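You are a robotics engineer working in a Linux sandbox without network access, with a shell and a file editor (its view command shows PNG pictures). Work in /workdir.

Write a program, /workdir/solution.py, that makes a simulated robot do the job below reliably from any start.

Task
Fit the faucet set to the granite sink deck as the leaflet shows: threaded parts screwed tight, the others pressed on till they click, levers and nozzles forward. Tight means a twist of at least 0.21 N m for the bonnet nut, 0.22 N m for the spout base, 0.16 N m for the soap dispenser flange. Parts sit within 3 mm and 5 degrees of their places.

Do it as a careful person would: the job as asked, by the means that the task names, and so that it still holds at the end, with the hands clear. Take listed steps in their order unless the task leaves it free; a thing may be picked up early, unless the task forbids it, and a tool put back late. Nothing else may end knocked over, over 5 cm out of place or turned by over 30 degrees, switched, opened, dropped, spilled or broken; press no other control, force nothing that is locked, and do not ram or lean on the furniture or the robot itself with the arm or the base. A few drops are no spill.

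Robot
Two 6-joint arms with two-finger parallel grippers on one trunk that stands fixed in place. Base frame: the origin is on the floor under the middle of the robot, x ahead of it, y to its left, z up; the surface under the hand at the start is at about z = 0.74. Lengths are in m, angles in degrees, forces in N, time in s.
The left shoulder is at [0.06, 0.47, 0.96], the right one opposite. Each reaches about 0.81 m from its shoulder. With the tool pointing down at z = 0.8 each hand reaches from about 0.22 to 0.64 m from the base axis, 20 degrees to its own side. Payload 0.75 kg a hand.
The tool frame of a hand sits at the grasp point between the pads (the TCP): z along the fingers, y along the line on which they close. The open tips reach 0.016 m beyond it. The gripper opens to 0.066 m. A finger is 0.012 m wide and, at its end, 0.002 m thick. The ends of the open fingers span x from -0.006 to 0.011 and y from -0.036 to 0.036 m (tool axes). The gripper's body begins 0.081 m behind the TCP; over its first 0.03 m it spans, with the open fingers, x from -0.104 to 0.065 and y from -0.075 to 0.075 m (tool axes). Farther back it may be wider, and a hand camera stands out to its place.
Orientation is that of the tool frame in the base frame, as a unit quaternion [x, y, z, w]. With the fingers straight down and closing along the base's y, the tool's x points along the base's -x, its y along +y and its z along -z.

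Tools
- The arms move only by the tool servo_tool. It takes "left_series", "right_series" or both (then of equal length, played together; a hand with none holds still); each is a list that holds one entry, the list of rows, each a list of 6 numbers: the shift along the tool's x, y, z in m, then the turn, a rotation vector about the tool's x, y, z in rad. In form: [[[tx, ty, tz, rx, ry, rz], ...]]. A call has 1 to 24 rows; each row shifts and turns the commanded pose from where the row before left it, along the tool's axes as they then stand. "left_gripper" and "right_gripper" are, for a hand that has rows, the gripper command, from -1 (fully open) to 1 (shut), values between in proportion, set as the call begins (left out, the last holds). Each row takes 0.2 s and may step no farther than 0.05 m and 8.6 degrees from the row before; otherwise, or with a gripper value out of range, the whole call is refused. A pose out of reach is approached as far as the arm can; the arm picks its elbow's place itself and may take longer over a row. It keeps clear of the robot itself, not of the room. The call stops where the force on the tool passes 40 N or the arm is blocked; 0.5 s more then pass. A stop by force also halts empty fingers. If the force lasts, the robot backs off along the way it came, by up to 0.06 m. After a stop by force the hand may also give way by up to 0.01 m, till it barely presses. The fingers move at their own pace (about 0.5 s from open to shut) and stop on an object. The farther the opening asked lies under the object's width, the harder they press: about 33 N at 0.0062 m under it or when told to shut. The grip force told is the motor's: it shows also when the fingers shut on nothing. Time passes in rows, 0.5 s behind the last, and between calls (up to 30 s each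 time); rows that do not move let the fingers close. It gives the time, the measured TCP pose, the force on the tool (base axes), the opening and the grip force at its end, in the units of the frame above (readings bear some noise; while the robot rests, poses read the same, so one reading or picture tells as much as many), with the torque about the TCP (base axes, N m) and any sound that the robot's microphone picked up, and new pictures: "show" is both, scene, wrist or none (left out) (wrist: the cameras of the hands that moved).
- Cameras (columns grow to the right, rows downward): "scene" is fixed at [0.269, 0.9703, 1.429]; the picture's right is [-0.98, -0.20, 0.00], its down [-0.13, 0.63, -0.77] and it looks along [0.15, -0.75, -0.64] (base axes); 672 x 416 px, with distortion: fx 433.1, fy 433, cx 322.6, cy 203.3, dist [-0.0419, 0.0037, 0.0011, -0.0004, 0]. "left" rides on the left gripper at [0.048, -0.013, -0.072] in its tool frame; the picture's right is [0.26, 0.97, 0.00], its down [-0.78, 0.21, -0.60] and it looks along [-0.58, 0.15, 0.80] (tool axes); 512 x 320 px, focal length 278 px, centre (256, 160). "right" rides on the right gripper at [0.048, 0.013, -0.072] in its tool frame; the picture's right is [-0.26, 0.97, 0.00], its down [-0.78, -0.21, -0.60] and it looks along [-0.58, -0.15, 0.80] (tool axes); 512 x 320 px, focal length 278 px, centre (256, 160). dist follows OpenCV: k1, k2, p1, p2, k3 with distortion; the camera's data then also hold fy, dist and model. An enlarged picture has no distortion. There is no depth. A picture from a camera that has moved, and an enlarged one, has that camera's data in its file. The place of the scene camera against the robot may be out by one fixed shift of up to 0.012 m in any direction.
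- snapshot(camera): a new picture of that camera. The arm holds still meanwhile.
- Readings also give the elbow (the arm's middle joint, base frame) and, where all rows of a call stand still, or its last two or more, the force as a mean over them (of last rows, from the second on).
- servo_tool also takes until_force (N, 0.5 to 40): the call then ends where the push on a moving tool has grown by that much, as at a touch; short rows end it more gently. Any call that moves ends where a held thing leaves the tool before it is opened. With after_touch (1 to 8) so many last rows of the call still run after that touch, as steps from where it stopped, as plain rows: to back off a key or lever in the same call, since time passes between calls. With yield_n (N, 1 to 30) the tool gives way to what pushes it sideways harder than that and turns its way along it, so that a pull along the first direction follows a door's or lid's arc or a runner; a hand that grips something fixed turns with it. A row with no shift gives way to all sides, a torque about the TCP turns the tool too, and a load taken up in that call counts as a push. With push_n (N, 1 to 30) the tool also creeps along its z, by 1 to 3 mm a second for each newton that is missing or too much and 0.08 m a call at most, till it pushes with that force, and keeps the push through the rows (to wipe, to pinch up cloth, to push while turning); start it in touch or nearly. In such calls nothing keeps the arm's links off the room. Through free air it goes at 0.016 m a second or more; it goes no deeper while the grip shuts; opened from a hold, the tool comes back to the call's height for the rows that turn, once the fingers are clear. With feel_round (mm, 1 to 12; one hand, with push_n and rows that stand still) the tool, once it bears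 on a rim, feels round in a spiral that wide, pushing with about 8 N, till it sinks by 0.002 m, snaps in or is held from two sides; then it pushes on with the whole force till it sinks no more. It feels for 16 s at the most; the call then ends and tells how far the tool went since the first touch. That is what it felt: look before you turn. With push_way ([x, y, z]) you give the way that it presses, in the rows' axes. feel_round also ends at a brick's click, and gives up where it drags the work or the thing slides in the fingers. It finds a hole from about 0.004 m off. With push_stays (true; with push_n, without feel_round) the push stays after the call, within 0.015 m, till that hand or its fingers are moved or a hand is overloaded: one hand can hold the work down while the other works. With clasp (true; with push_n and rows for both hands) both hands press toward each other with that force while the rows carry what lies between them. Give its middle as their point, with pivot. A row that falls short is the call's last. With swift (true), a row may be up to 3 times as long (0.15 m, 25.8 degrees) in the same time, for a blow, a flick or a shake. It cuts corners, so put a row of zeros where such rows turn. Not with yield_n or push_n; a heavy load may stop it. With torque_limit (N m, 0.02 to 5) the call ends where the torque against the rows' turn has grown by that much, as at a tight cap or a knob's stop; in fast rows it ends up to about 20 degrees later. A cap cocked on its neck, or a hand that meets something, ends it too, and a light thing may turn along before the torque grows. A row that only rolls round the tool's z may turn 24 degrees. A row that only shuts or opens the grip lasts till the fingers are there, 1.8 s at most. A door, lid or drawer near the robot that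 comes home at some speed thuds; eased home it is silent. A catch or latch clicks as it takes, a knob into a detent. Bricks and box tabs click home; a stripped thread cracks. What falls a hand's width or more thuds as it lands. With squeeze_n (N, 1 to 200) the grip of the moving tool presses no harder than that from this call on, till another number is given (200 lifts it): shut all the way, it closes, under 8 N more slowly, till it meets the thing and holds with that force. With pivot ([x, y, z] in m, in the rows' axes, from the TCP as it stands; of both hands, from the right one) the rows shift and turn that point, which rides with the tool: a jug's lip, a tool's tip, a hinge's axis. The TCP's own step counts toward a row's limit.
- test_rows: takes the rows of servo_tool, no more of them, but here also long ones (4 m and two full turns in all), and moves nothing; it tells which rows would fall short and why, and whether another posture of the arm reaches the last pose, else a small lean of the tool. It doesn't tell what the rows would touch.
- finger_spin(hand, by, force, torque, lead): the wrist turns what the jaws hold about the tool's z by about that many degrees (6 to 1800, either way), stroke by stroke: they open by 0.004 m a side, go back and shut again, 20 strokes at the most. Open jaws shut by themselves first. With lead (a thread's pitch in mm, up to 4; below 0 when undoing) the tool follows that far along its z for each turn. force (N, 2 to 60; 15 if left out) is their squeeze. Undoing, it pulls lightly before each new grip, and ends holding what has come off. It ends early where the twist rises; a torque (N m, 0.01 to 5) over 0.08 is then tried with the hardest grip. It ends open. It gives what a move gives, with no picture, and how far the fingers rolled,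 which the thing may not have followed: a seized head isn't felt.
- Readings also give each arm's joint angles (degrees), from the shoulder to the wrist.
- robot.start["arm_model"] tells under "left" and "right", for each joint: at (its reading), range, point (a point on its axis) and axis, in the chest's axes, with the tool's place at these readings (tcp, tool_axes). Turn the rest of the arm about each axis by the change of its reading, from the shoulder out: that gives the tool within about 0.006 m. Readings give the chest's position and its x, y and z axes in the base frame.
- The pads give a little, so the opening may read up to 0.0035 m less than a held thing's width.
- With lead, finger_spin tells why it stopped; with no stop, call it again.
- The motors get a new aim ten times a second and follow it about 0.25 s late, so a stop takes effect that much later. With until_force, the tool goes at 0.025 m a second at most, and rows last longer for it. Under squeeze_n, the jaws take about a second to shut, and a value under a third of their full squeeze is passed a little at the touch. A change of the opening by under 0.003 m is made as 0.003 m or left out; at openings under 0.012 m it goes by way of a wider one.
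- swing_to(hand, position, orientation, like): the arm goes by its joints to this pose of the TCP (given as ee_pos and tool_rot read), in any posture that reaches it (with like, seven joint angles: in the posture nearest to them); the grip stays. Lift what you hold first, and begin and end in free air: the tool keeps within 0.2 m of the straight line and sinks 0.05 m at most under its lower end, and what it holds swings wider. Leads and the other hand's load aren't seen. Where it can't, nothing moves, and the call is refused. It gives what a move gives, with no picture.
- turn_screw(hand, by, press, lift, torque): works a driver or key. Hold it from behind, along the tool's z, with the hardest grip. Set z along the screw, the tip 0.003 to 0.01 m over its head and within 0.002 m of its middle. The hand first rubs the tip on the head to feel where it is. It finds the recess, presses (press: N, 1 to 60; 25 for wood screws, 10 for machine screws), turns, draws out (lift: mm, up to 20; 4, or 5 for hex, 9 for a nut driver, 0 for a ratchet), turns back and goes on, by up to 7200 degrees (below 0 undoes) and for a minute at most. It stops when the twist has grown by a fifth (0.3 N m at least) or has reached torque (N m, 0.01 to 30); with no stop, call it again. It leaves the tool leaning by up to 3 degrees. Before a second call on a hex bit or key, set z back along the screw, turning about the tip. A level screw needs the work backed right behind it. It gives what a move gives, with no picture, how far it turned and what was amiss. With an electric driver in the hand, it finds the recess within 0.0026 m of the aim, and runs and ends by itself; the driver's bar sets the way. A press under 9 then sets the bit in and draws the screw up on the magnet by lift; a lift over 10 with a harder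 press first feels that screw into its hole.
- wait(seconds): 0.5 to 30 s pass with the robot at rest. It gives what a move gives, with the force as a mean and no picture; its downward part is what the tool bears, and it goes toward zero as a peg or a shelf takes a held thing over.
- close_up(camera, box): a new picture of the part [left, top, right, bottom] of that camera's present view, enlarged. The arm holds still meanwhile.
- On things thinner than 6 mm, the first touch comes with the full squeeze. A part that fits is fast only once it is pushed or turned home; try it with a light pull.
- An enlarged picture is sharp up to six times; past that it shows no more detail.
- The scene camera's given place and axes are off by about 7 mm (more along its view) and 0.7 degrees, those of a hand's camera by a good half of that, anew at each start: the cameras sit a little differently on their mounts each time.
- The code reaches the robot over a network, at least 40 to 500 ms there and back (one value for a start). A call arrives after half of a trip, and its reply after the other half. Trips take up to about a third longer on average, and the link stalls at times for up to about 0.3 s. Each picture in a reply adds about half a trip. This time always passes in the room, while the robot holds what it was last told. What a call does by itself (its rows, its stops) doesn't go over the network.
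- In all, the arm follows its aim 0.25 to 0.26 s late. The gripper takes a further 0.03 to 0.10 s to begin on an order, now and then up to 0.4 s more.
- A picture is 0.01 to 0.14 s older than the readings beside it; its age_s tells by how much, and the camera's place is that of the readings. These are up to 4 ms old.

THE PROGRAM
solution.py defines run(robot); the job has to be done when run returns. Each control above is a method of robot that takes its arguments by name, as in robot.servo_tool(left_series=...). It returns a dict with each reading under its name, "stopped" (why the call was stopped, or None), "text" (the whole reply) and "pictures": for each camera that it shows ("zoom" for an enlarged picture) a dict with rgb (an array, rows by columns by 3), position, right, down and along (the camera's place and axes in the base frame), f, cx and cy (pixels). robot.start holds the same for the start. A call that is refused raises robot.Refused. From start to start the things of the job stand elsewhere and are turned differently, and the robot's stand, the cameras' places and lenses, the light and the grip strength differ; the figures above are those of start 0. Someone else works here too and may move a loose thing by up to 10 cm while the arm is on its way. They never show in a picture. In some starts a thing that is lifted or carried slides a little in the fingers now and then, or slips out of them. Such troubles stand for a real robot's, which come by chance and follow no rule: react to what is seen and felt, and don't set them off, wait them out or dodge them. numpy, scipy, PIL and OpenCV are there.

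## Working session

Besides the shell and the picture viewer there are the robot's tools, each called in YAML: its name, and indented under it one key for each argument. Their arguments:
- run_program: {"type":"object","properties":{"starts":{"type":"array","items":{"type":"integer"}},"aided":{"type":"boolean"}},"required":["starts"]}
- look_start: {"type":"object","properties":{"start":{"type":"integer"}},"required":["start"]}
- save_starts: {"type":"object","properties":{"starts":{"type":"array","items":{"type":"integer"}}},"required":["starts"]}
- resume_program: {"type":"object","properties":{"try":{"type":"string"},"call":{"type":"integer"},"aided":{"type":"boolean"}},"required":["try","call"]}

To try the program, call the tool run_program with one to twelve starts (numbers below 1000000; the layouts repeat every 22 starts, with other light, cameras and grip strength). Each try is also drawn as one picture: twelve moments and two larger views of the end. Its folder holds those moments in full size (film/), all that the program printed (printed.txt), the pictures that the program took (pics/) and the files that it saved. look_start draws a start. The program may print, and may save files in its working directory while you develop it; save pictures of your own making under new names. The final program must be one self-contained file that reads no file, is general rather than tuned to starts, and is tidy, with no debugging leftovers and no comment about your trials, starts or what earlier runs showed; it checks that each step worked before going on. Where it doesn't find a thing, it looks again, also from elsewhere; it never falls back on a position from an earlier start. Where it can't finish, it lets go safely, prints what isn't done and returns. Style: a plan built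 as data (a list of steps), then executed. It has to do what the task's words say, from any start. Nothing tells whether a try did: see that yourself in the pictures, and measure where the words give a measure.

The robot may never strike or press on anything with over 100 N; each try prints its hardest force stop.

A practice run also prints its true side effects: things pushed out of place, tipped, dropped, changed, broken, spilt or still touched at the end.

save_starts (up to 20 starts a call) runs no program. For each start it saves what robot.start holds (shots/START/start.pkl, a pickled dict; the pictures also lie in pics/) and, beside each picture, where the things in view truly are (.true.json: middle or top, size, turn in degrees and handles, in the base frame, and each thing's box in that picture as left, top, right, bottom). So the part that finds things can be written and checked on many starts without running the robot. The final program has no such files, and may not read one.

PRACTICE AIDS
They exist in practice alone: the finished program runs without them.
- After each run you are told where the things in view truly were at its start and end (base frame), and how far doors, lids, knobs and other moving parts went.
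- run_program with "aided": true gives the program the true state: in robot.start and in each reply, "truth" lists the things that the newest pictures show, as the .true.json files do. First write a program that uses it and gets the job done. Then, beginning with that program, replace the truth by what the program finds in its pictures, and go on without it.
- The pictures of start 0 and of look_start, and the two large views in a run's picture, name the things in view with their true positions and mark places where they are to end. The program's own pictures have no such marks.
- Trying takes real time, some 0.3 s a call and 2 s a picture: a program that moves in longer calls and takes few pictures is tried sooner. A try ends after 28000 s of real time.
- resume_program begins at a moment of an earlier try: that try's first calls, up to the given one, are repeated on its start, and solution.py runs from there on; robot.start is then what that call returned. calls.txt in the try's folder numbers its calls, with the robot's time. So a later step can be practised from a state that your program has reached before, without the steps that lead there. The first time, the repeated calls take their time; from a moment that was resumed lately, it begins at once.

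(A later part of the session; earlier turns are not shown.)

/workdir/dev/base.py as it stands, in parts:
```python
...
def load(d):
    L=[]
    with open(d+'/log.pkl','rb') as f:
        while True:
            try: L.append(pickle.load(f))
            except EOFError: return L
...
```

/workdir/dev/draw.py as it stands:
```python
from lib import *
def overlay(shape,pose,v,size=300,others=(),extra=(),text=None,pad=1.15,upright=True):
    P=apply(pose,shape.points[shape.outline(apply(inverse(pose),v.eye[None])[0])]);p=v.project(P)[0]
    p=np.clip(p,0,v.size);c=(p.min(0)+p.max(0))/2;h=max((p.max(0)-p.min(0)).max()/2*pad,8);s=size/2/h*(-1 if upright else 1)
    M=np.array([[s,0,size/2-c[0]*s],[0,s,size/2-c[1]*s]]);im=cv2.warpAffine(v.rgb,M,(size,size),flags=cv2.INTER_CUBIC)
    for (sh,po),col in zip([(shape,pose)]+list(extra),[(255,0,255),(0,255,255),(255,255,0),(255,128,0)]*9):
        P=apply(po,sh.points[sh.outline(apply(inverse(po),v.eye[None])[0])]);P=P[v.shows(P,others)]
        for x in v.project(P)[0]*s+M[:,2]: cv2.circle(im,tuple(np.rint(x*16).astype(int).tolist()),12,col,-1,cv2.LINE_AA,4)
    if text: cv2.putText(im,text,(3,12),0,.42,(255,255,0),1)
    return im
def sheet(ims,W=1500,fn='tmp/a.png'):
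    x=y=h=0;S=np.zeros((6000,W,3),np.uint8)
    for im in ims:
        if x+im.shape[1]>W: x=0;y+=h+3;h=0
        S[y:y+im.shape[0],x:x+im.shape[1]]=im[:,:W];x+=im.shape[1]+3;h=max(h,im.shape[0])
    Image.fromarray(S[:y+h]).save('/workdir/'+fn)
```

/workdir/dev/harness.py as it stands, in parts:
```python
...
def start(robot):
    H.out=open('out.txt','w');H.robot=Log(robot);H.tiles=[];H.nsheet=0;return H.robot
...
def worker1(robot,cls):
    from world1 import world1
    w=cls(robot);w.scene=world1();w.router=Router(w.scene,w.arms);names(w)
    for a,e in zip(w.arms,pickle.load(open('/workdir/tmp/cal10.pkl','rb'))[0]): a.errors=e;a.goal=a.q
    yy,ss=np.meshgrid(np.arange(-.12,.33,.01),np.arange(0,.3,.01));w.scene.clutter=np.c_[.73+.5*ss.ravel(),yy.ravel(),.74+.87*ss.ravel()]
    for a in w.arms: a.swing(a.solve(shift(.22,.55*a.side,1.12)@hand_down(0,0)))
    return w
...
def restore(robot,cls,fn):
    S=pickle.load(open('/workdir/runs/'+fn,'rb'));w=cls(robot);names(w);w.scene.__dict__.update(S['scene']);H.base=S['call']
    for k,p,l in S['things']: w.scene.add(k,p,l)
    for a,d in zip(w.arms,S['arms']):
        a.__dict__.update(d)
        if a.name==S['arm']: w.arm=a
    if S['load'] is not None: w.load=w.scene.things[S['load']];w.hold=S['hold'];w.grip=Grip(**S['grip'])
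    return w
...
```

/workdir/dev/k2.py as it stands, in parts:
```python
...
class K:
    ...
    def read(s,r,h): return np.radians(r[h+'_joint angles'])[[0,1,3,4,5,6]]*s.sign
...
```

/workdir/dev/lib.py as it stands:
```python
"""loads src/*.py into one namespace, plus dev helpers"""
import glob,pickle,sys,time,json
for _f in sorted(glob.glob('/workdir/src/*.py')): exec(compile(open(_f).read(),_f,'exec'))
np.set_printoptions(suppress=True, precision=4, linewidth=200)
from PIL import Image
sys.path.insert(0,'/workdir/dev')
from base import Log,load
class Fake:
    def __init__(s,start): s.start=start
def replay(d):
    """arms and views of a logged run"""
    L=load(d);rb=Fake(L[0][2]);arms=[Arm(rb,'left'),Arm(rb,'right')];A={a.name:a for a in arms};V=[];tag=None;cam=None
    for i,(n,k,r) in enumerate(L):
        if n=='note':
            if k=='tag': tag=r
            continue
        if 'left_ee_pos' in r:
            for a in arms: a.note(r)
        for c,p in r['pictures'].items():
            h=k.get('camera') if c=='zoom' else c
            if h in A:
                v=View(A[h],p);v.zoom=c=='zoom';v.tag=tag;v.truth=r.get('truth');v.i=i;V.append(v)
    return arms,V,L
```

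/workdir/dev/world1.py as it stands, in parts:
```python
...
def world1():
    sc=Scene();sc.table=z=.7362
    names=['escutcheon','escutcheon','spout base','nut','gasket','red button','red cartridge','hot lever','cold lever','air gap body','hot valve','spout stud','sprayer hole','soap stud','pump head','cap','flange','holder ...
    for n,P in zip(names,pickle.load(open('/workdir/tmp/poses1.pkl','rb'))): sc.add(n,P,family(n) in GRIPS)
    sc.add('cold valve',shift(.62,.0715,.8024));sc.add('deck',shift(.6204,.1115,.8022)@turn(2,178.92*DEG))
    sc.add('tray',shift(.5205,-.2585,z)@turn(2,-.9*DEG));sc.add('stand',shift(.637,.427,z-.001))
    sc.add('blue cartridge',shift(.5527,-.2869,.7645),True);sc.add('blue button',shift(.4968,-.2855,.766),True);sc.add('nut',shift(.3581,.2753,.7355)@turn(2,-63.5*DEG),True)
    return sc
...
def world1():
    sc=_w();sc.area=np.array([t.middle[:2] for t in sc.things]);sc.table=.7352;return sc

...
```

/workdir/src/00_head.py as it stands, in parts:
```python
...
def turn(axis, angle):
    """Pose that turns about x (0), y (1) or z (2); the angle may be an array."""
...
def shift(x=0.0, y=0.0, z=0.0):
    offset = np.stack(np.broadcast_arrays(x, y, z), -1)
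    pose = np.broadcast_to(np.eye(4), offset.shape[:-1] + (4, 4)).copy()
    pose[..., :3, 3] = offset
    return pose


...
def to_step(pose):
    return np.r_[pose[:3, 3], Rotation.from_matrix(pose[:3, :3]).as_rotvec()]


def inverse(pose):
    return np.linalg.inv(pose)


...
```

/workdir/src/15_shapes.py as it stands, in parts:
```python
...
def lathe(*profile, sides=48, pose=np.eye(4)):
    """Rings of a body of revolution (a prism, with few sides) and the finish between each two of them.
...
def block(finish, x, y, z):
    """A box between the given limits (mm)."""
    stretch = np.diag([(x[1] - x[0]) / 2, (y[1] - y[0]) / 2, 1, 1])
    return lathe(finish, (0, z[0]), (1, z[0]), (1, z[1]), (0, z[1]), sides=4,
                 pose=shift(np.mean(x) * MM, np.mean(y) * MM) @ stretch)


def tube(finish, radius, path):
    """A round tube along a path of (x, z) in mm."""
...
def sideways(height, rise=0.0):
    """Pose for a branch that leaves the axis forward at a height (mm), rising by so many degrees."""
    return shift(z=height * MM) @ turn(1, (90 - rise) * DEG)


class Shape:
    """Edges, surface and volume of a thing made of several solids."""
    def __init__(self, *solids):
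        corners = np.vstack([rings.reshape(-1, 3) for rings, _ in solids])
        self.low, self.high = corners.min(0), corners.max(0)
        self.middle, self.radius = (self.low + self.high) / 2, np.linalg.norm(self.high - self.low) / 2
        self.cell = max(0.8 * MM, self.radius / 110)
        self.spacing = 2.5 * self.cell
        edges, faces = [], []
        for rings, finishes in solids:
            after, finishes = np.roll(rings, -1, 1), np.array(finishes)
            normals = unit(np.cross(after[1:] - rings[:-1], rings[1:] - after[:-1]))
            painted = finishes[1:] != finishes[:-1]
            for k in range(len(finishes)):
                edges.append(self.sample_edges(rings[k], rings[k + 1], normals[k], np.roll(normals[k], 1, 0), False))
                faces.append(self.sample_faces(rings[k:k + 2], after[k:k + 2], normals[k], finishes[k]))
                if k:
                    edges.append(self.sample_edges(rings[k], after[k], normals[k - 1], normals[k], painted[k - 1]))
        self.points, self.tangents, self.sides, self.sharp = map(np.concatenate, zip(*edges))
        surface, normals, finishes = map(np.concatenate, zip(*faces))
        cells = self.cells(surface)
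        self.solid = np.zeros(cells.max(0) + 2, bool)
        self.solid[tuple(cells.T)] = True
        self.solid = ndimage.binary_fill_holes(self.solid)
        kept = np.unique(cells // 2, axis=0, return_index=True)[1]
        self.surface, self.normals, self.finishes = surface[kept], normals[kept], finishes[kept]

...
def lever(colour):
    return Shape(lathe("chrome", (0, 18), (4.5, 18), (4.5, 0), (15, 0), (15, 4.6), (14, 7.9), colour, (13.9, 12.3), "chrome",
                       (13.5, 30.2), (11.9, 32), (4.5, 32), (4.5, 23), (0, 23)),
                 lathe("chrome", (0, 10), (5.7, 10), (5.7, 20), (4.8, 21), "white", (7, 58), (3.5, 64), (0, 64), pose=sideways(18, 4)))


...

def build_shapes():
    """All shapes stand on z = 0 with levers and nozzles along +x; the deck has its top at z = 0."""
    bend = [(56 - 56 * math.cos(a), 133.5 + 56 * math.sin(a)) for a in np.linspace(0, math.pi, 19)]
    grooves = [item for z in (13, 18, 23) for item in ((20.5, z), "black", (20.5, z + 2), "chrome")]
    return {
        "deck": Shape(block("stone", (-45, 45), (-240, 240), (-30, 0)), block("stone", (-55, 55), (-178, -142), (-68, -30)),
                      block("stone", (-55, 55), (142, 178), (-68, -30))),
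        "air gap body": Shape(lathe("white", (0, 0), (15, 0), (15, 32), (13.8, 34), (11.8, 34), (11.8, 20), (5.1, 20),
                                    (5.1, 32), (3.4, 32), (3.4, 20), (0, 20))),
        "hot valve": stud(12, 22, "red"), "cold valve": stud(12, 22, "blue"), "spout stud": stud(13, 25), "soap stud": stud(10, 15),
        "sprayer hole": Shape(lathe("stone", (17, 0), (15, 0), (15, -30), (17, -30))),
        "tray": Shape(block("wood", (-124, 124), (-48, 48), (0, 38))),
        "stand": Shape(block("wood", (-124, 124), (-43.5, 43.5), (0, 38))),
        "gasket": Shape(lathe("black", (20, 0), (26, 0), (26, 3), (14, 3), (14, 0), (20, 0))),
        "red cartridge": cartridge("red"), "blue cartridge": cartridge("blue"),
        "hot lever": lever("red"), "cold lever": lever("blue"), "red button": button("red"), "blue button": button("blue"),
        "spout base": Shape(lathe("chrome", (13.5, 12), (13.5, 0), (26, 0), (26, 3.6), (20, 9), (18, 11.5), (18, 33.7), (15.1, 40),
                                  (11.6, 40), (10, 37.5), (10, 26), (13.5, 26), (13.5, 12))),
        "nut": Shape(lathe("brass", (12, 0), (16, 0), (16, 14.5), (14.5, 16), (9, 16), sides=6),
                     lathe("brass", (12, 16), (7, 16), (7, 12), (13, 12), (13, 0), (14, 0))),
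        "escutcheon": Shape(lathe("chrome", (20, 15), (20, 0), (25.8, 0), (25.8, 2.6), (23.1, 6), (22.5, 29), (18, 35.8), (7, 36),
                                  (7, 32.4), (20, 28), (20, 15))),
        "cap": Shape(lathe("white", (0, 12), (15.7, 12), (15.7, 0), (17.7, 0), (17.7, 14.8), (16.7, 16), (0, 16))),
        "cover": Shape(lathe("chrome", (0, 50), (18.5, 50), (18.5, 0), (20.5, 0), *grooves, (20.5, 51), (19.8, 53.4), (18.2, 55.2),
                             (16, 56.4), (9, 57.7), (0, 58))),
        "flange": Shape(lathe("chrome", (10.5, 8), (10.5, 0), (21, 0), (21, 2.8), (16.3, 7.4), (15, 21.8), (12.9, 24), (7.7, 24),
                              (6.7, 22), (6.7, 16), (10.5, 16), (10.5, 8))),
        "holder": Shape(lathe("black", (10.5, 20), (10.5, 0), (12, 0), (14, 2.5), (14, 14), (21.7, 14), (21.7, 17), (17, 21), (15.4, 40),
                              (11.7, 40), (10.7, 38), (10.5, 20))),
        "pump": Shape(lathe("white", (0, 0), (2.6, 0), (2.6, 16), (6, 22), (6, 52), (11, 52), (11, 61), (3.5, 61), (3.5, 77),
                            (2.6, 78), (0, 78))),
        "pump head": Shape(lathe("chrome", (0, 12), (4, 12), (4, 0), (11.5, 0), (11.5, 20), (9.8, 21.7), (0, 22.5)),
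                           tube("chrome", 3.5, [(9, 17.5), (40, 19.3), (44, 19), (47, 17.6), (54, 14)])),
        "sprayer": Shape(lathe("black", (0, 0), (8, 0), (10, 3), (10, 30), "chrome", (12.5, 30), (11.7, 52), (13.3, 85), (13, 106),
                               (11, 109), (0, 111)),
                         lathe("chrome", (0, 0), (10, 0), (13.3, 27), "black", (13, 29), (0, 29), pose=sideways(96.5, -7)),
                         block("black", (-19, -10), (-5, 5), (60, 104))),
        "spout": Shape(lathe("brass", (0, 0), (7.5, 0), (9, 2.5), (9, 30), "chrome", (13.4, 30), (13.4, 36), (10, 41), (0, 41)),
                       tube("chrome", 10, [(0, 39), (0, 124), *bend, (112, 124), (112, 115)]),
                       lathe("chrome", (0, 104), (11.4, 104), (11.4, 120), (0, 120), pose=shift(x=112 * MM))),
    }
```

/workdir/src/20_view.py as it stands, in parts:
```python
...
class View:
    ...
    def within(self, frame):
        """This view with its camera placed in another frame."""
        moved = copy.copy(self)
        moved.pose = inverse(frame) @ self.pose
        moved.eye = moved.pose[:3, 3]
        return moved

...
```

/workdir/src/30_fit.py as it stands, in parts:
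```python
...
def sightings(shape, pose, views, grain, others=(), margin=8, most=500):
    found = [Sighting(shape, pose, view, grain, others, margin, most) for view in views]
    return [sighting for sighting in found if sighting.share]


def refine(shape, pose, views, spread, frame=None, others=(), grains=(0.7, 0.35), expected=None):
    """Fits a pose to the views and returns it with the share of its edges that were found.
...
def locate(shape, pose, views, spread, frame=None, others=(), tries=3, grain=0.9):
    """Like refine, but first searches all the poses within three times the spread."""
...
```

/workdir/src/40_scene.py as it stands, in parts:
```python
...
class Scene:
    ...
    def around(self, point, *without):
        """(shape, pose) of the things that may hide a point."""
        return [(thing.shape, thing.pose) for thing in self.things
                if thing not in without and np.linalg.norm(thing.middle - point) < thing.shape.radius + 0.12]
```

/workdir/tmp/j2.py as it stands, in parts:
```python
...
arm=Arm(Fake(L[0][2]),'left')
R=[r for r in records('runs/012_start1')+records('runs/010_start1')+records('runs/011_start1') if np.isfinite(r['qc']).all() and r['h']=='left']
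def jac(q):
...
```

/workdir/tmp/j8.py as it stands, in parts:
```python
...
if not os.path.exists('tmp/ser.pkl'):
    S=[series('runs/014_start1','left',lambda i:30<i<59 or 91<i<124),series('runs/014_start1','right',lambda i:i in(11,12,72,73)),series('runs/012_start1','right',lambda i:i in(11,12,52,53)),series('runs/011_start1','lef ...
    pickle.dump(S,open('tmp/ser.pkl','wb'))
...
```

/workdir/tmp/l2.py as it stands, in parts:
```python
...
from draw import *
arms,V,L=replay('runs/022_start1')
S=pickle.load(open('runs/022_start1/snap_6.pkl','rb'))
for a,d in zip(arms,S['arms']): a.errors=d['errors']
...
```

View /workdir/tmp/a.png

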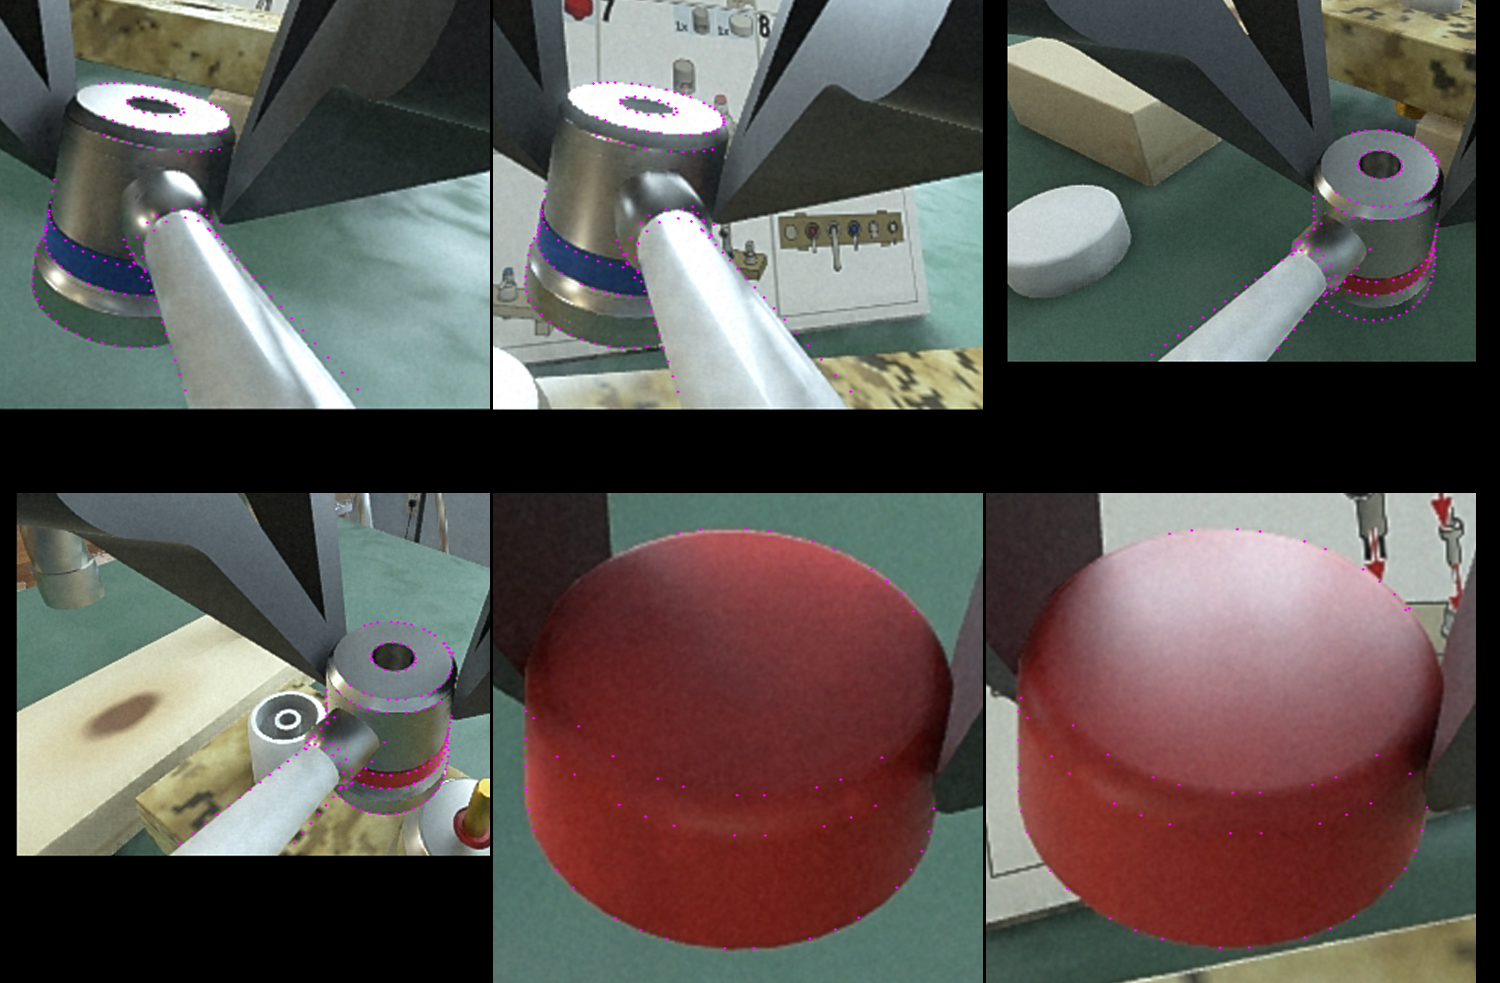

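```bash
cd /workdir && sed -i 's/self.spacing = 2.5 \* self.cell/self.spacing = 1.6 * self.cell/' src/15_shapes.py && cat tmp/fit1.py | head -30; cat > dev/tune.py <<'E'
"""coordinate search of model dimensions against views"""
from lib import *
from draw import *
def tune(build,p,obs,steps=(.8,.4,.2),grain=.45,scale=None):
    p=np.array(p,float);scale=np.ones(len(p)) if scale is None else np.array(scale,float)
    def ev(p,keep=False):
        sh=build(p);t=0
        for o in obs:
            P,s=refine(sh,o['pose'],o['views'],o['spread'],o.get('frame'),o.get('others',()),grains=(grain,),expected=o.setdefault('exp',o['pose']));t+=s
            if keep: o['pose']=P;o['score']=s
        return t/len(obs)
    ev(p,True);best=ev(p,True);print('start',round(best,3))
    for st in steps:
        for _ in range(3):
            ch=False
            for i in range(len(p)):
                for sg in(1,-1):
                    moved=False
                    while True:
                        q=p.copy();q[i]+=sg*st*scale[i];s=ev(q)
                        if s<best+.0007: break
                        p=q;ev(p,True);best=ev(p,True);ch=moved=True
                    if moved: break
            if not ch: break
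        print(st,round(best,3),np.round(p,1).tolist(),flush=True)
    return p
def table_obs(kind,index=0,runs=('010_start1','011_start1'),most=8):
    from world1 import world1
    sc=world1();th=[t for t in sc.things if t.kind==kind][index];E=pickle.load(open('/workdir/tmp/cal10.pkl','rb'))[0];out=[]
    for r in runs:
        arms,V,L=replay('/workdir/runs/'+r)
        for a,e in zip(arms,E): a.errors=e
        for v in V:
            v.locate();s=sightings(th.shape,th.pose,[v],.2*MM,sc.around(th.middle,th))
            if s and s[0].share>.7 and s[0].grain<.5*MM: out.append(v)
    out=out[::len(out)//most+1]
    return [dict(views=[v],pose=th.pose,spread=(.5,.5,.5,.3,.3,.5),others=sc.around(th.middle,th)) for v in out]
E
cat > tmp/l3.py <<'E'
import sys;sys.path.insert(0,'dev')
from tune import *
arms,V,L=replay('runs/022_start1')
S=pickle.load(open('runs/022_start1/snap_6.pkl','rb'))
for a,d in zip(arms,S['arms']): a.errors=d['errors']
for v in V: v.locate()
B={v.i+438:v for v in V};sh=build_shapes();obs=[]
def tr(v,n): return [t for t in v.truth if n in t['name']][0]
for ns,kind,p in (((531,532),'cold lever',[19.9,-.3,25.6]),((560,561),'hot lever',[16.,-.5,31])):
  for n in ns:
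    v=B[n];t=tr(v,kind.split()[0]+' lever');H=inverse(v.tool)@turn(2,(t['yaw']-90)*DEG);H[:3,3]=np.array(p)*MM
    obs.append(dict(views=[v.within(v.tool)],pose=H,spread=(1,.5,1,1,1,1),frame=shift(.003,0,.009)))
del V,L,B
obs+=table_obs('hot lever',most=4)+table_obs('cold lever',most=4);print(len(obs))
def build(p):
    a,b,c,d,e,f,g,h,i,j,k=p
    return Shape(lathe("chrome", (0, 18), (4.5, 18), (4.5, 0), (15, 0), (15, 4.6), (14, 7.9), "red", (13.9, 12.3), "chrome",(j, 30.2), (k, 32), (4.5, 32), (4.5, 23), (0, 23)),
                 lathe("chrome", (0, 10), (a, 10), (a, b), (c, b+1), "white", (d, e), (f, g), (0, g), pose=sideways(h, i)))
p=tune(build,[5.7,20,4.8,6.2,58,3.5,64,18,2,13.5,11.9],obs)
sheet([overlay(build(p),o['pose'],o['views'][0],size=370,text=f"{o['score']:.2f}") for o in obs])
E
time python3 tmp/l3.py
```

```text
import sys; sys.path.insert(0,'/workdir/dev')
from draw import *
E,things=pickle.load(open('tmp/cal10.pkl','rb'));Zs=[];Vs=[]
for d in('010','011'):
    arms,V,L=replay(f'runs/{d}_start1')
    for a,e in zip(arms,E): a.errors=e
    for v in V: v.locate()
    Zs.append([v for v in V if v.zoom]);Vs+=[v for v in V if not v.zoom and v.tag=='cal']
Y,Z=Zs;S=build_shapes();z=.7365
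def ax(a,b,x=UP):
    a,b=np.array(a),np.array(b);z=unit(b-a);y=unit(np.cross(z,x));T=shift(*a);T[:3,:3]=np.c_[np.cross(y,z),y,z];return T
J=[('escutcheon',shift(.3868,.4119,z),Y[0:3]),('escutcheon',shift(.4334,-.3573,z),Y[36:39]),('spout base',shift(.4508,-.1522,z),Y[52:55]),('nut',shift(.4942,.0984,z)@turn(2,143*DEG),Y[12:15]),
('gasket',shift(.4362,-.2567,z+.046),Y[39:42]),('red button',shift(.4977,-.2298,z+.03),Y[43:46]),('red cartridge',shift(.5536,-.2307,z+.028),Y[30:33]),
('hot lever',shift(.5053,.2742,z)@turn(2,-178*DEG),Y[9:12]),('cold lever',shift(.4171,-.0359,z)@turn(2,-153*DEG),Y[46:49]),
('air gap body',shift(.6242,.3121,z+.065),Y[18:21]),('hot valve',shift(.6233,.2316,z+.0655),Y[21:24]),('spout stud',shift(.6204,.1521,z+.066),Y[24:27]),('sprayer hole',shift(.6178,-.0092,z+.066),Y[55:58]),('soap stud',shift(.6167,-.0891,z+.066),Y[58:61]),
('pump head',shift(.385,.2256,.7355)@turn(2,-93.4*DEG),Z[0:4]),('cap',shift(.4795,.3792,.735),Z[8:12]),('flange',shift(.3663,-.1547,z),Z[23:27]),('holder',shift(.5766,-.3694,.736),Z[27:31]),
('pump',ax([.7373,-.3328,.7368],[.7268,-.2577,.7498]),Z[31:34]),('cover',ax([.3954,.1125,.756],[.3462,.0907,.756]),Z[4:8]),('sprayer',ax([.4252,.2456,.7461],[.5128,.1984,.7557],np.array([-.46,-.88,-.1])),Z[19:23]+Y[3:6]),
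('spout',shift(.7231,.4304,.7445)@turn(2,180*DEG),Y[15:18]+Z[12:19])]
if __name__=='__main__':
    ims=[];out=[]
    for n,T,vs in J:
        t=time.time();lying=n in('pump','cover','sprayer','spout');P,s=refine(S[n],T,vs,[3,3,3]+[3 if lying else .1]*2+[10],grains=(1.2,.6,.3,.3))
        print(n,round(s,2),(to_step(inverse(T)@P)/np.repeat([MM,DEG],3)).round(1),round(time.time()-t,2));out.append(P)
        ims.append(overlay(S[n],P,vs[{'pump head':2,'cover':3,'sprayer':3,'pump':2}.get(n,0)],310,text=n))
    sheet(ims,1570);pickle.dump(out,open('tmp/poses1.pkl','wb'))
10
start 0.467
0.8 0.545 [4.9, 20.8, 4.8, 6.2, 56.4, 3.5, 64.0, 19.6, 2.0, 13.5, 11.9]
0.4 0.556 [4.5, 21.2, 4.8, 6.2, 56.4, 3.5, 64.0, 20.0, 2.0, 13.5, 11.9]
0.2 0.569 [4.5, 21.2, 4.6, 6.2, 56.4, 3.5, 64.2, 20.4, 1.6, 13.5, 12.1]
real	0m30.845s
user	0m29.938s
sys	0m0.537s
```

View /workdir/tmp/a.png

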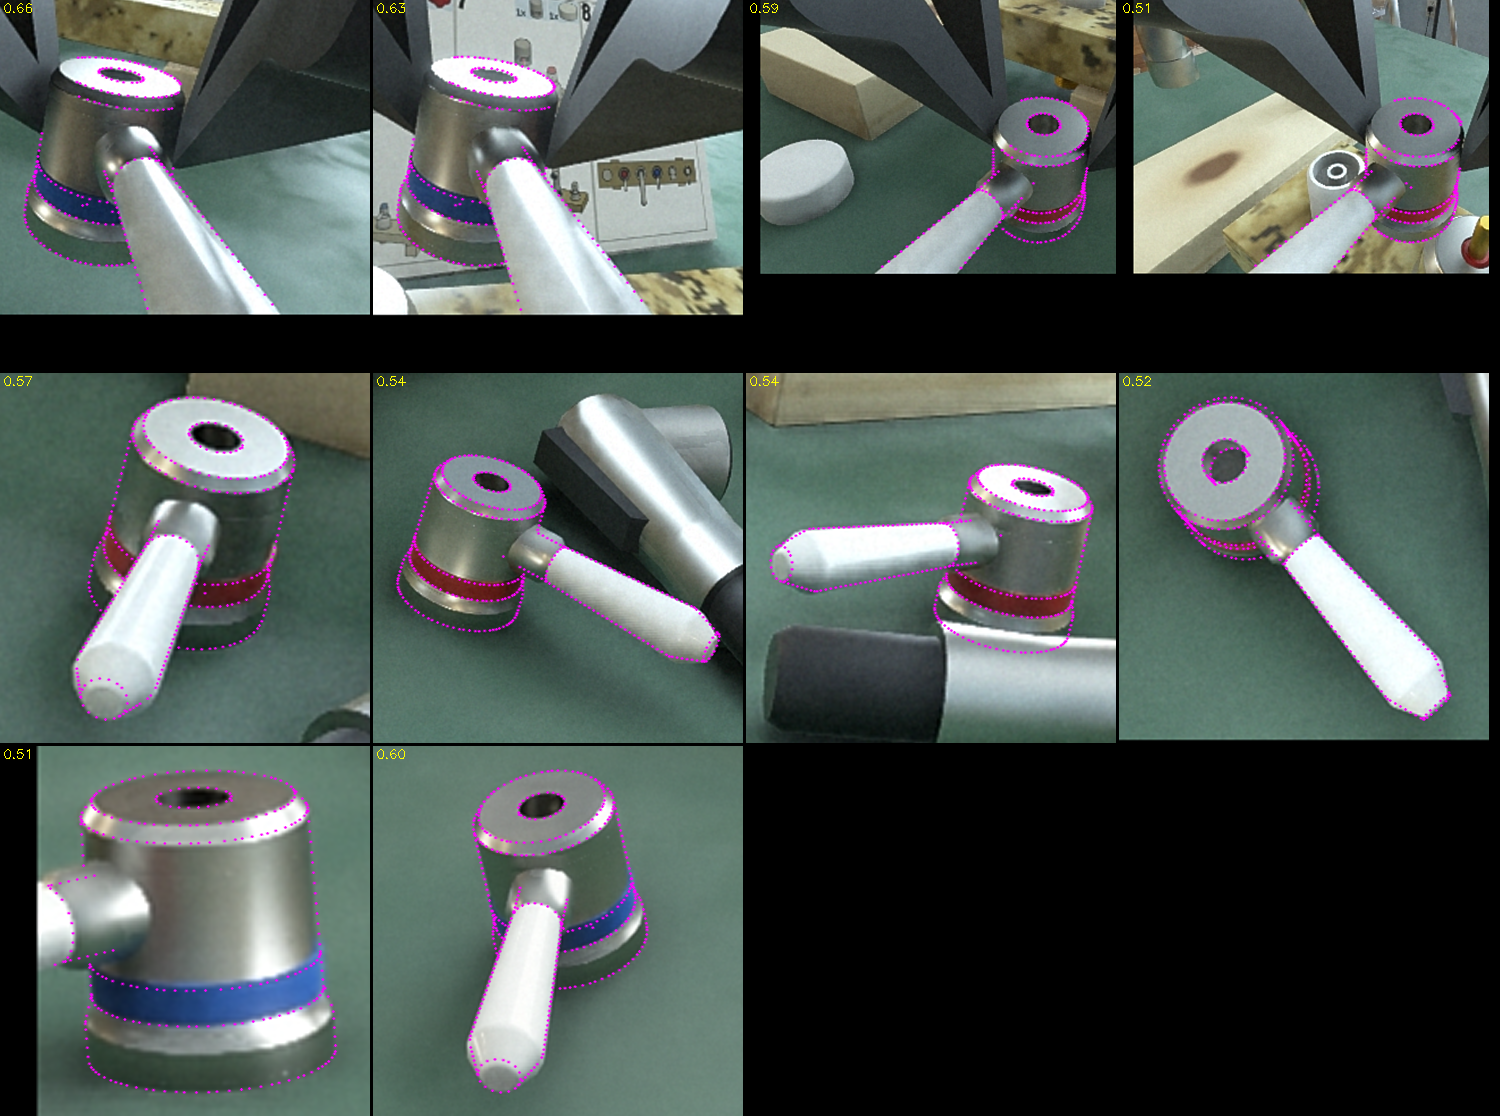

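```bash
cd /workdir && python3 - <<'E'
s=open('tmp/l3.py').read()
i=s.index('def build')
s=s[:i]+'''def build(p):
    a,b,b2,c,d,e,f,g,h,i=p
    return Shape(lathe("chrome", (0, 18), (4.5, 18), (4.5, 0), (15, 0), (15, 4.6), (14, 7.9), "red", (13.9, 12.3), "chrome",(13.5, 30.2), (12, 32), (4.5, 32), (4.5, 23), (0, 23)),
                 lathe("chrome", (0, 10), (a, 10), (a, b), (c, b2), "white", (d, e), (f, g), (0, g), pose=sideways(h, i)))
p=tune(build,[6,16,22,4.6,6.2,57,2.8,65,21,0],obs,steps=(.5,.25))
'''
open('tmp/l3.py','w').write(s)
E
python3 tmp/l3.py
cat > tmp/l4.py <<'E'
import sys;sys.path.insert(0,'dev')
from tune import *
ims=[];sh=build_shapes()
for k,m in (('sprayer',6),('spout',6),('cover',3),('pump head',3),('pump',2)):
    obs=table_obs(k,most=m)
    for o in obs:
        P,s=refine(sh[k],o['pose'],o['views'],(1,1,1,1,1,2),others=o['others']);ims.append(overlay(sh[k],P,o['views'][0],size=370,text=f'{s:.2f}',pad=1.05))
sheet(ims[:16])
E
python3 tmp/l4.py
```

```text
10
start 0.551
0.5 0.57 [6.0, 16.0, 22.0, 4.6, 6.7, 57.5, 1.8, 65.0, 21.0, 0.0]
0.25 0.572 [6.0, 16.0, 22.0, 4.6, 6.4, 57.8, 1.8, 65.0, 21.0, 0.2]
```

View /workdir/tmp/a.png

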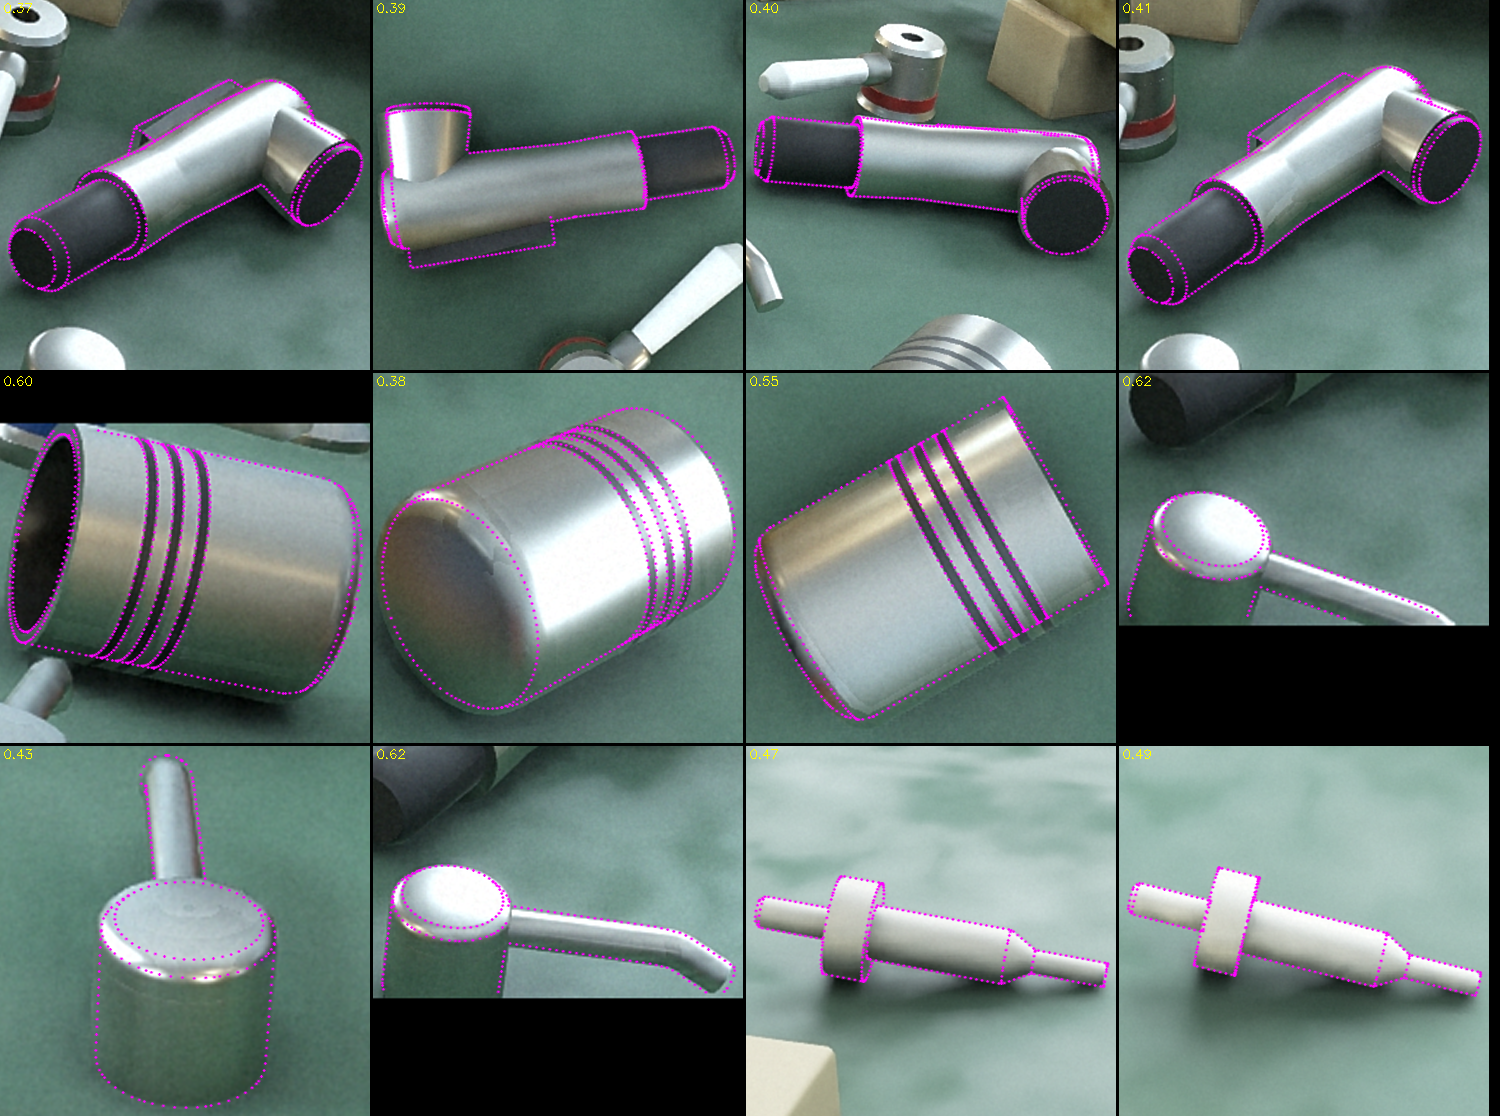

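```bash
cd /workdir && python3 - <<'E'
s=open('src/15_shapes.py').read()
s=s.replace('''lathe("chrome", (0, 10), (5.7, 10), (5.7, 20), (4.8, 21), "white", (7, 58), (3.5, 64), (0, 64), pose=sideways(18, 4)))''','''lathe("chrome", (0, 10), (6, 10), (6, 16), (4.6, 22), "white", (6.4, 58), (2.2, 65), (0, 65), pose=sideways(21)))''').replace("(11.9, 32)","(12, 32)")
open('src/15_shapes.py','w').write(s)
s=open('dev/tune.py').read()
s=s.replace("most=8):","most=8,share=.7,joint=None):").replace("s[0].share>.7 and s[0].grain<.5*MM","s[0].share>share and s[0].grain<.6*MM").replace("    return [dict(views=[v]","    if joint: return [dict(views=out,pose=th.pose,spread=joint,others=sc.around(th.middle,th))]\n    return [dict(views=[v]")
open('dev/tune.py','w').write(s)
E
cat > tmp/l4.py <<'E'
import sys;sys.path.insert(0,'dev')
from tune import *
ims=[]
def sprayer(p):
    a,b,c,d,e,f,g,h,i,j,k,l,m,n,o,q=p
    return Shape(lathe("black", (0, 0), (8, 0), (10, 3), (10, 30), "chrome", (a, 30), (b, c), (d, e), (f, g),(f-2.5, g+3), (0, g+4)),
                 lathe("chrome", (0, 0), (h, 0), (i, j), "black", (i-.3, j+2), (0, j+2), pose=sideways(k, l)),block("black", (m, -10), (-n, n), (o, q)))
def head(p):
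    a,b,c,d,e,f,g,h=p
    return Shape(lathe("chrome", (0, 12), (4, 12), (4, 0), (h, 0), (h, 20), (9.8, 21.7), (0, 22.5)),tube("chrome", a, [(9, b), (c-4, d-(d-b)*.12), (c-1, d), (c+1.5, d-1), (e, f)]))
def spout(p):
    R,H,r,z1,z2,rr,a,b,c=p
    bend = [(R - R * math.cos(t), H + R * math.sin(t)) for t in np.linspace(0, math.pi, 19)]
    return Shape(lathe("brass", (0, 0), (7.5, 0), (9, 2.5), (9, 30), "chrome", (a, 30), (a, b), (r, c), (0, c)),tube("chrome", r, [(0, 39), (0, H-9), *bend, (2*R, H-9), (2*R, z2-3)]),lathe("chrome", (0, z1), (rr, z1), (rr, z2), (0, z2), pose=shift(x=2*R * MM)))
for k,b,p,sh,sp in (('sprayer',sprayer,[12.5,11.7,52,13.3,85,13,106,10,13.3,27,96.5,-7,-19,5,60,104],.7,(1,1,1,2,2,2)),('pump head',head,[3.5,17.5,44,19.3,54,14,0,11.5],.6,(1,1,.5,.2,.2,2)),('spout',spout,[56,133.5,10,104,120,11.4,13.4,36,41],.2,(1,1,1,.7,.7,2))):
    obs=table_obs(k,most=8,share=sh,joint=sp);o=obs[0];print(k,len(o['views']))
    p=tune(b,p,obs,steps=(1,.5,.25),grain=.55,scale=[3 if (k=='sprayer' and i in(2,4,11)) else 1 for i in range(len(p))])
    ims+=[overlay(b(p),o['pose'],v,size=370,pad=1.05) for v in o['views'][:4 if k!='spout' else 8]]
    print(np.round(to_step(o['pose']),4))
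sheet(ims[:16])
E
time python3 tmp/l4.py
```

```text
sprayer 4
start 0.31
1 0.362 [13.5, 11.7, 49.0, 13.3, 79.0, 14.0, 107.0, 10.0, 14.3, 28.0, 96.5, -7.0, -17.0, 6.0, 59.0, 105.0]
0.5 0.382 [13.0, 12.2, 49.0, 13.3, 79.0, 14.5, 107.5, 10.5, 14.3, 29.0, 96.0, -7.0, -17.0, 6.0, 59.0, 105.0]
0.25 0.386 [13.0, 12.2, 49.8, 13.3, 79.0, 14.5, 107.2, 10.5, 14.3, 29.2, 96.0, -7.0, -17.0, 6.0, 59.0, 105.0]
[ 0.4236  0.2452  0.7483 -1.0169  1.5277 -1.596 ]
pump head 5
start 0.453
1 0.457 [3.5, 17.5, 44.0, 18.3, 54.0, 14.0, 0.0, 11.5]
0.5 0.468 [3.5, 17.0, 44.5, 18.8, 53.5, 13.5, 0.0, 11.5]
0.25 0.468 [3.5, 17.0, 44.5, 18.8, 53.5, 13.5, 0.0, 11.5]
[ 0.3844  0.2255  0.7357 -0.0044 -0.0003 -1.6369]
spout 7
start 0.496
1 0.571 [55.0, 132.5, 10.0, 105.0, 122.0, 11.4, 13.4, 36.0, 41.0]
0.5 0.571 [55.0, 132.5, 10.0, 105.0, 122.0, 11.4, 13.4, 36.0, 41.0]
0.25 0.573 [55.0, 132.5, 10.0, 105.2, 122.0, 11.4, 13.4, 35.8, 41.0]
[ 0.7231  0.4304  0.745   0.0117 -0.0049 -3.1255]
real	0m55.810s
user	0m55.801s
sys	0m0.228s
```

View /workdir/tmp/a.png

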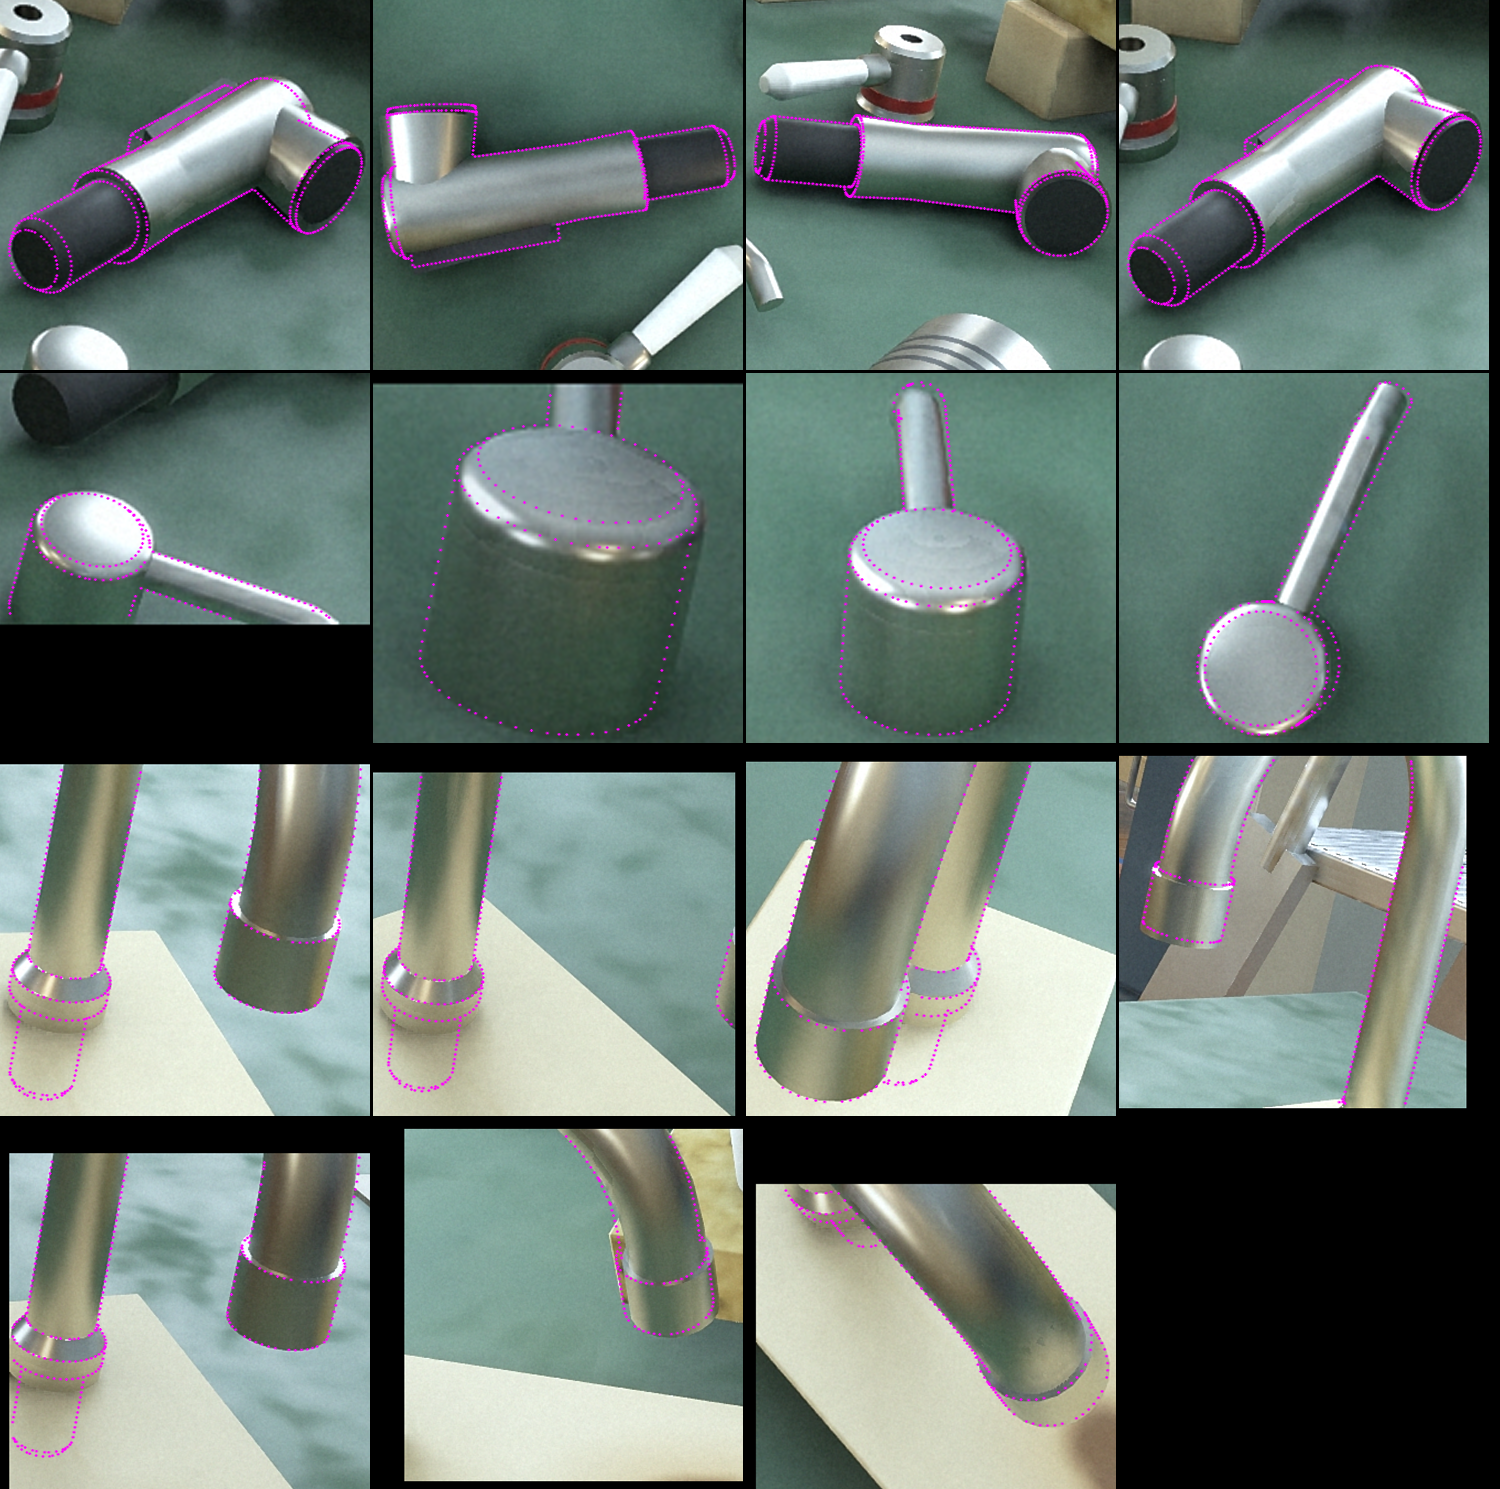

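```bash
cd /workdir && df -h /workdir | tail -1; du -sh runs; ls runs/026_start1/pics | head; head -5 runs/026_start1/calls.txt; tail -3 runs/026_start1/calls.txt; python3 - <<'E'
s=open('src/15_shapes.py').read()
a=s.index('        "pump head": Shape(');b=s.index('    }',a)
s=s[:a]+'''        "pump head": Shape(lathe("chrome", (0, 12), (4, 12), (4, 0), (11.5, 0), (11.5, 20), (9.8, 21.7), (0, 22.5)),
                           tube("chrome", 3.4, [(9, 17), (40, 18.6), (43.5, 18.8), (46, 17.8), (53.5, 13.5)])),
        "sprayer": Shape(lathe("black", (0, 0), (8, 0), (10, 3), (10, 30), "chrome", (13, 30), (12.2, 50), (13.3, 79), (14.4, 107),
                               (12, 110), (0, 111)),
                         lathe("chrome", (0, 0), (10.5, 0), (14.3, 29), "black", (14, 31), (0, 31), pose=sideways(96, -7)),
                         block("black", (-17, -10), (-6, 6), (59, 105))),
        "spout": Shape(lathe("brass", (0, 0), (7.5, 0), (9, 2.5), (9, 30), "chrome", (13.4, 30), (13.4, 36), (10, 41), (0, 41)),
                       tube("chrome", 10, [(0, 39), (0, 123.5), *bend, (110, 123.5), (110, 119)]),
                       lathe("chrome", (0, 105), (11.4, 105), (11.4, 122), (0, 122), pose=shift(x=110 * MM))),
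'''+s[b:]
s=s.replace("bend = [(56 - 56 * math.cos(a), 133.5 + 56 * math.sin(a)) for a in np.linspace(0, math.pi, 19)]","bend = [gooseneck(angle) for angle in range(0, 181, 10)]")
s=s.replace("def build_shapes():",'''def gooseneck(angle):
    """(x, z) of the spout's middle line, so many degrees into its bend."""
    return 55 - 55 * math.cos(angle * DEG), 132.5 + 55 * math.sin(angle * DEG)


def build_shapes():''')
open('src/15_shapes.py','w').write(s)
E
python3 - <<'E'
import pickle,numpy as np
r=pickle.load(open('/workdir/shots/1/start.pkl','rb'));print(r.keys());print({k:(v if k!='rgb' else v.shape) for k,v in r['pictures']['left'].items()})
import sys;sys.path.insert(0,'/workdir/dev')
from base import load
L=load('/workdir/runs/023_start1')
for n,k,r in L:
    if r.get('stopped'): print(r['stopped']);print(r['text'][-600:])
E
```

```text
/dev/vda        252G  2.4G   79G   3% /
927M	runs
537_zoom.json
537_zoom.png
543_left.json
543_left.png
544_left.json
544_left.png
545_zoom.json
545_zoom.png
560_left.json
560_left.png
1 6.2 s swing_to
2 9.0 s swing_to
3 14.1 s servo_tool
4 14.7 s close_up
5 17.5 s servo_tool
509 1163.3 s servo_tool
510 1165.3 s servo_tool
511 1167.0 s servo_tool
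dict_keys(['stopped', 'text', 'time_s', 'left_ee_pos', 'left_tool_rot', 'left_wrist_force', 'left_torque', 'left_finger_gap', 'left_grip_force', 'left_joint angles', 'left_elbow', 'right_ee_pos', 'right_tool_rot', 'right_wrist_force', 'right_torque', 'right_finger_gap', 'right_grip_force', 'right_joint angles', 'right_elbow', 'chest position', 'chest axes', 'pictures', 'arm_model'])
{'position': array([0.2837, 0.1105, 1.0653]), 'right': array([-0.2549,  0.9669,  0.0122]), 'down': array([0.7821, 0.1988, 0.5906]), 'along': array([ 0.5687,  0.1601, -0.8069]), 'f': 277.7, 'cx': 256.0, 'cy': 160.0, 'age_s': 0.084, 'rgb': (320, 512, 3)}
stopped in row 3 (left hand): the force on the tool passed its limit at 40 N (the readings are from after the stop); the commanded pose is now the measured one
1, 0.4]
right_mean force: [-0.24, -0.26, 0.24]
right_torque: [0.01, 0.0, 0.0]
right_finger_gap: 0.0306
right_grip_force: 0.0
right_joint angles: [-27.0, -33.8, 0.0, 108.4, 0.3, 105.2, -28.3]
right_elbow: [-0.0451, -0.417, 1.242]
left joints allow a turn about the tool's z of: [180.0, -170.0]
chest position: [-0.0002, -0.0, 0.9602]
chest axes: [[1.0, 0.0, 0.0002], [0.0, 1.0, 0.0], [-0.0002, 0.0, 1.0]]
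stops so far: 1, the hardest at 40 N
stopped in row 3 (left hand): the force on the tool passed its limit at 40 N (the readings are from after the stop); the commanded pose is now the measured one
```

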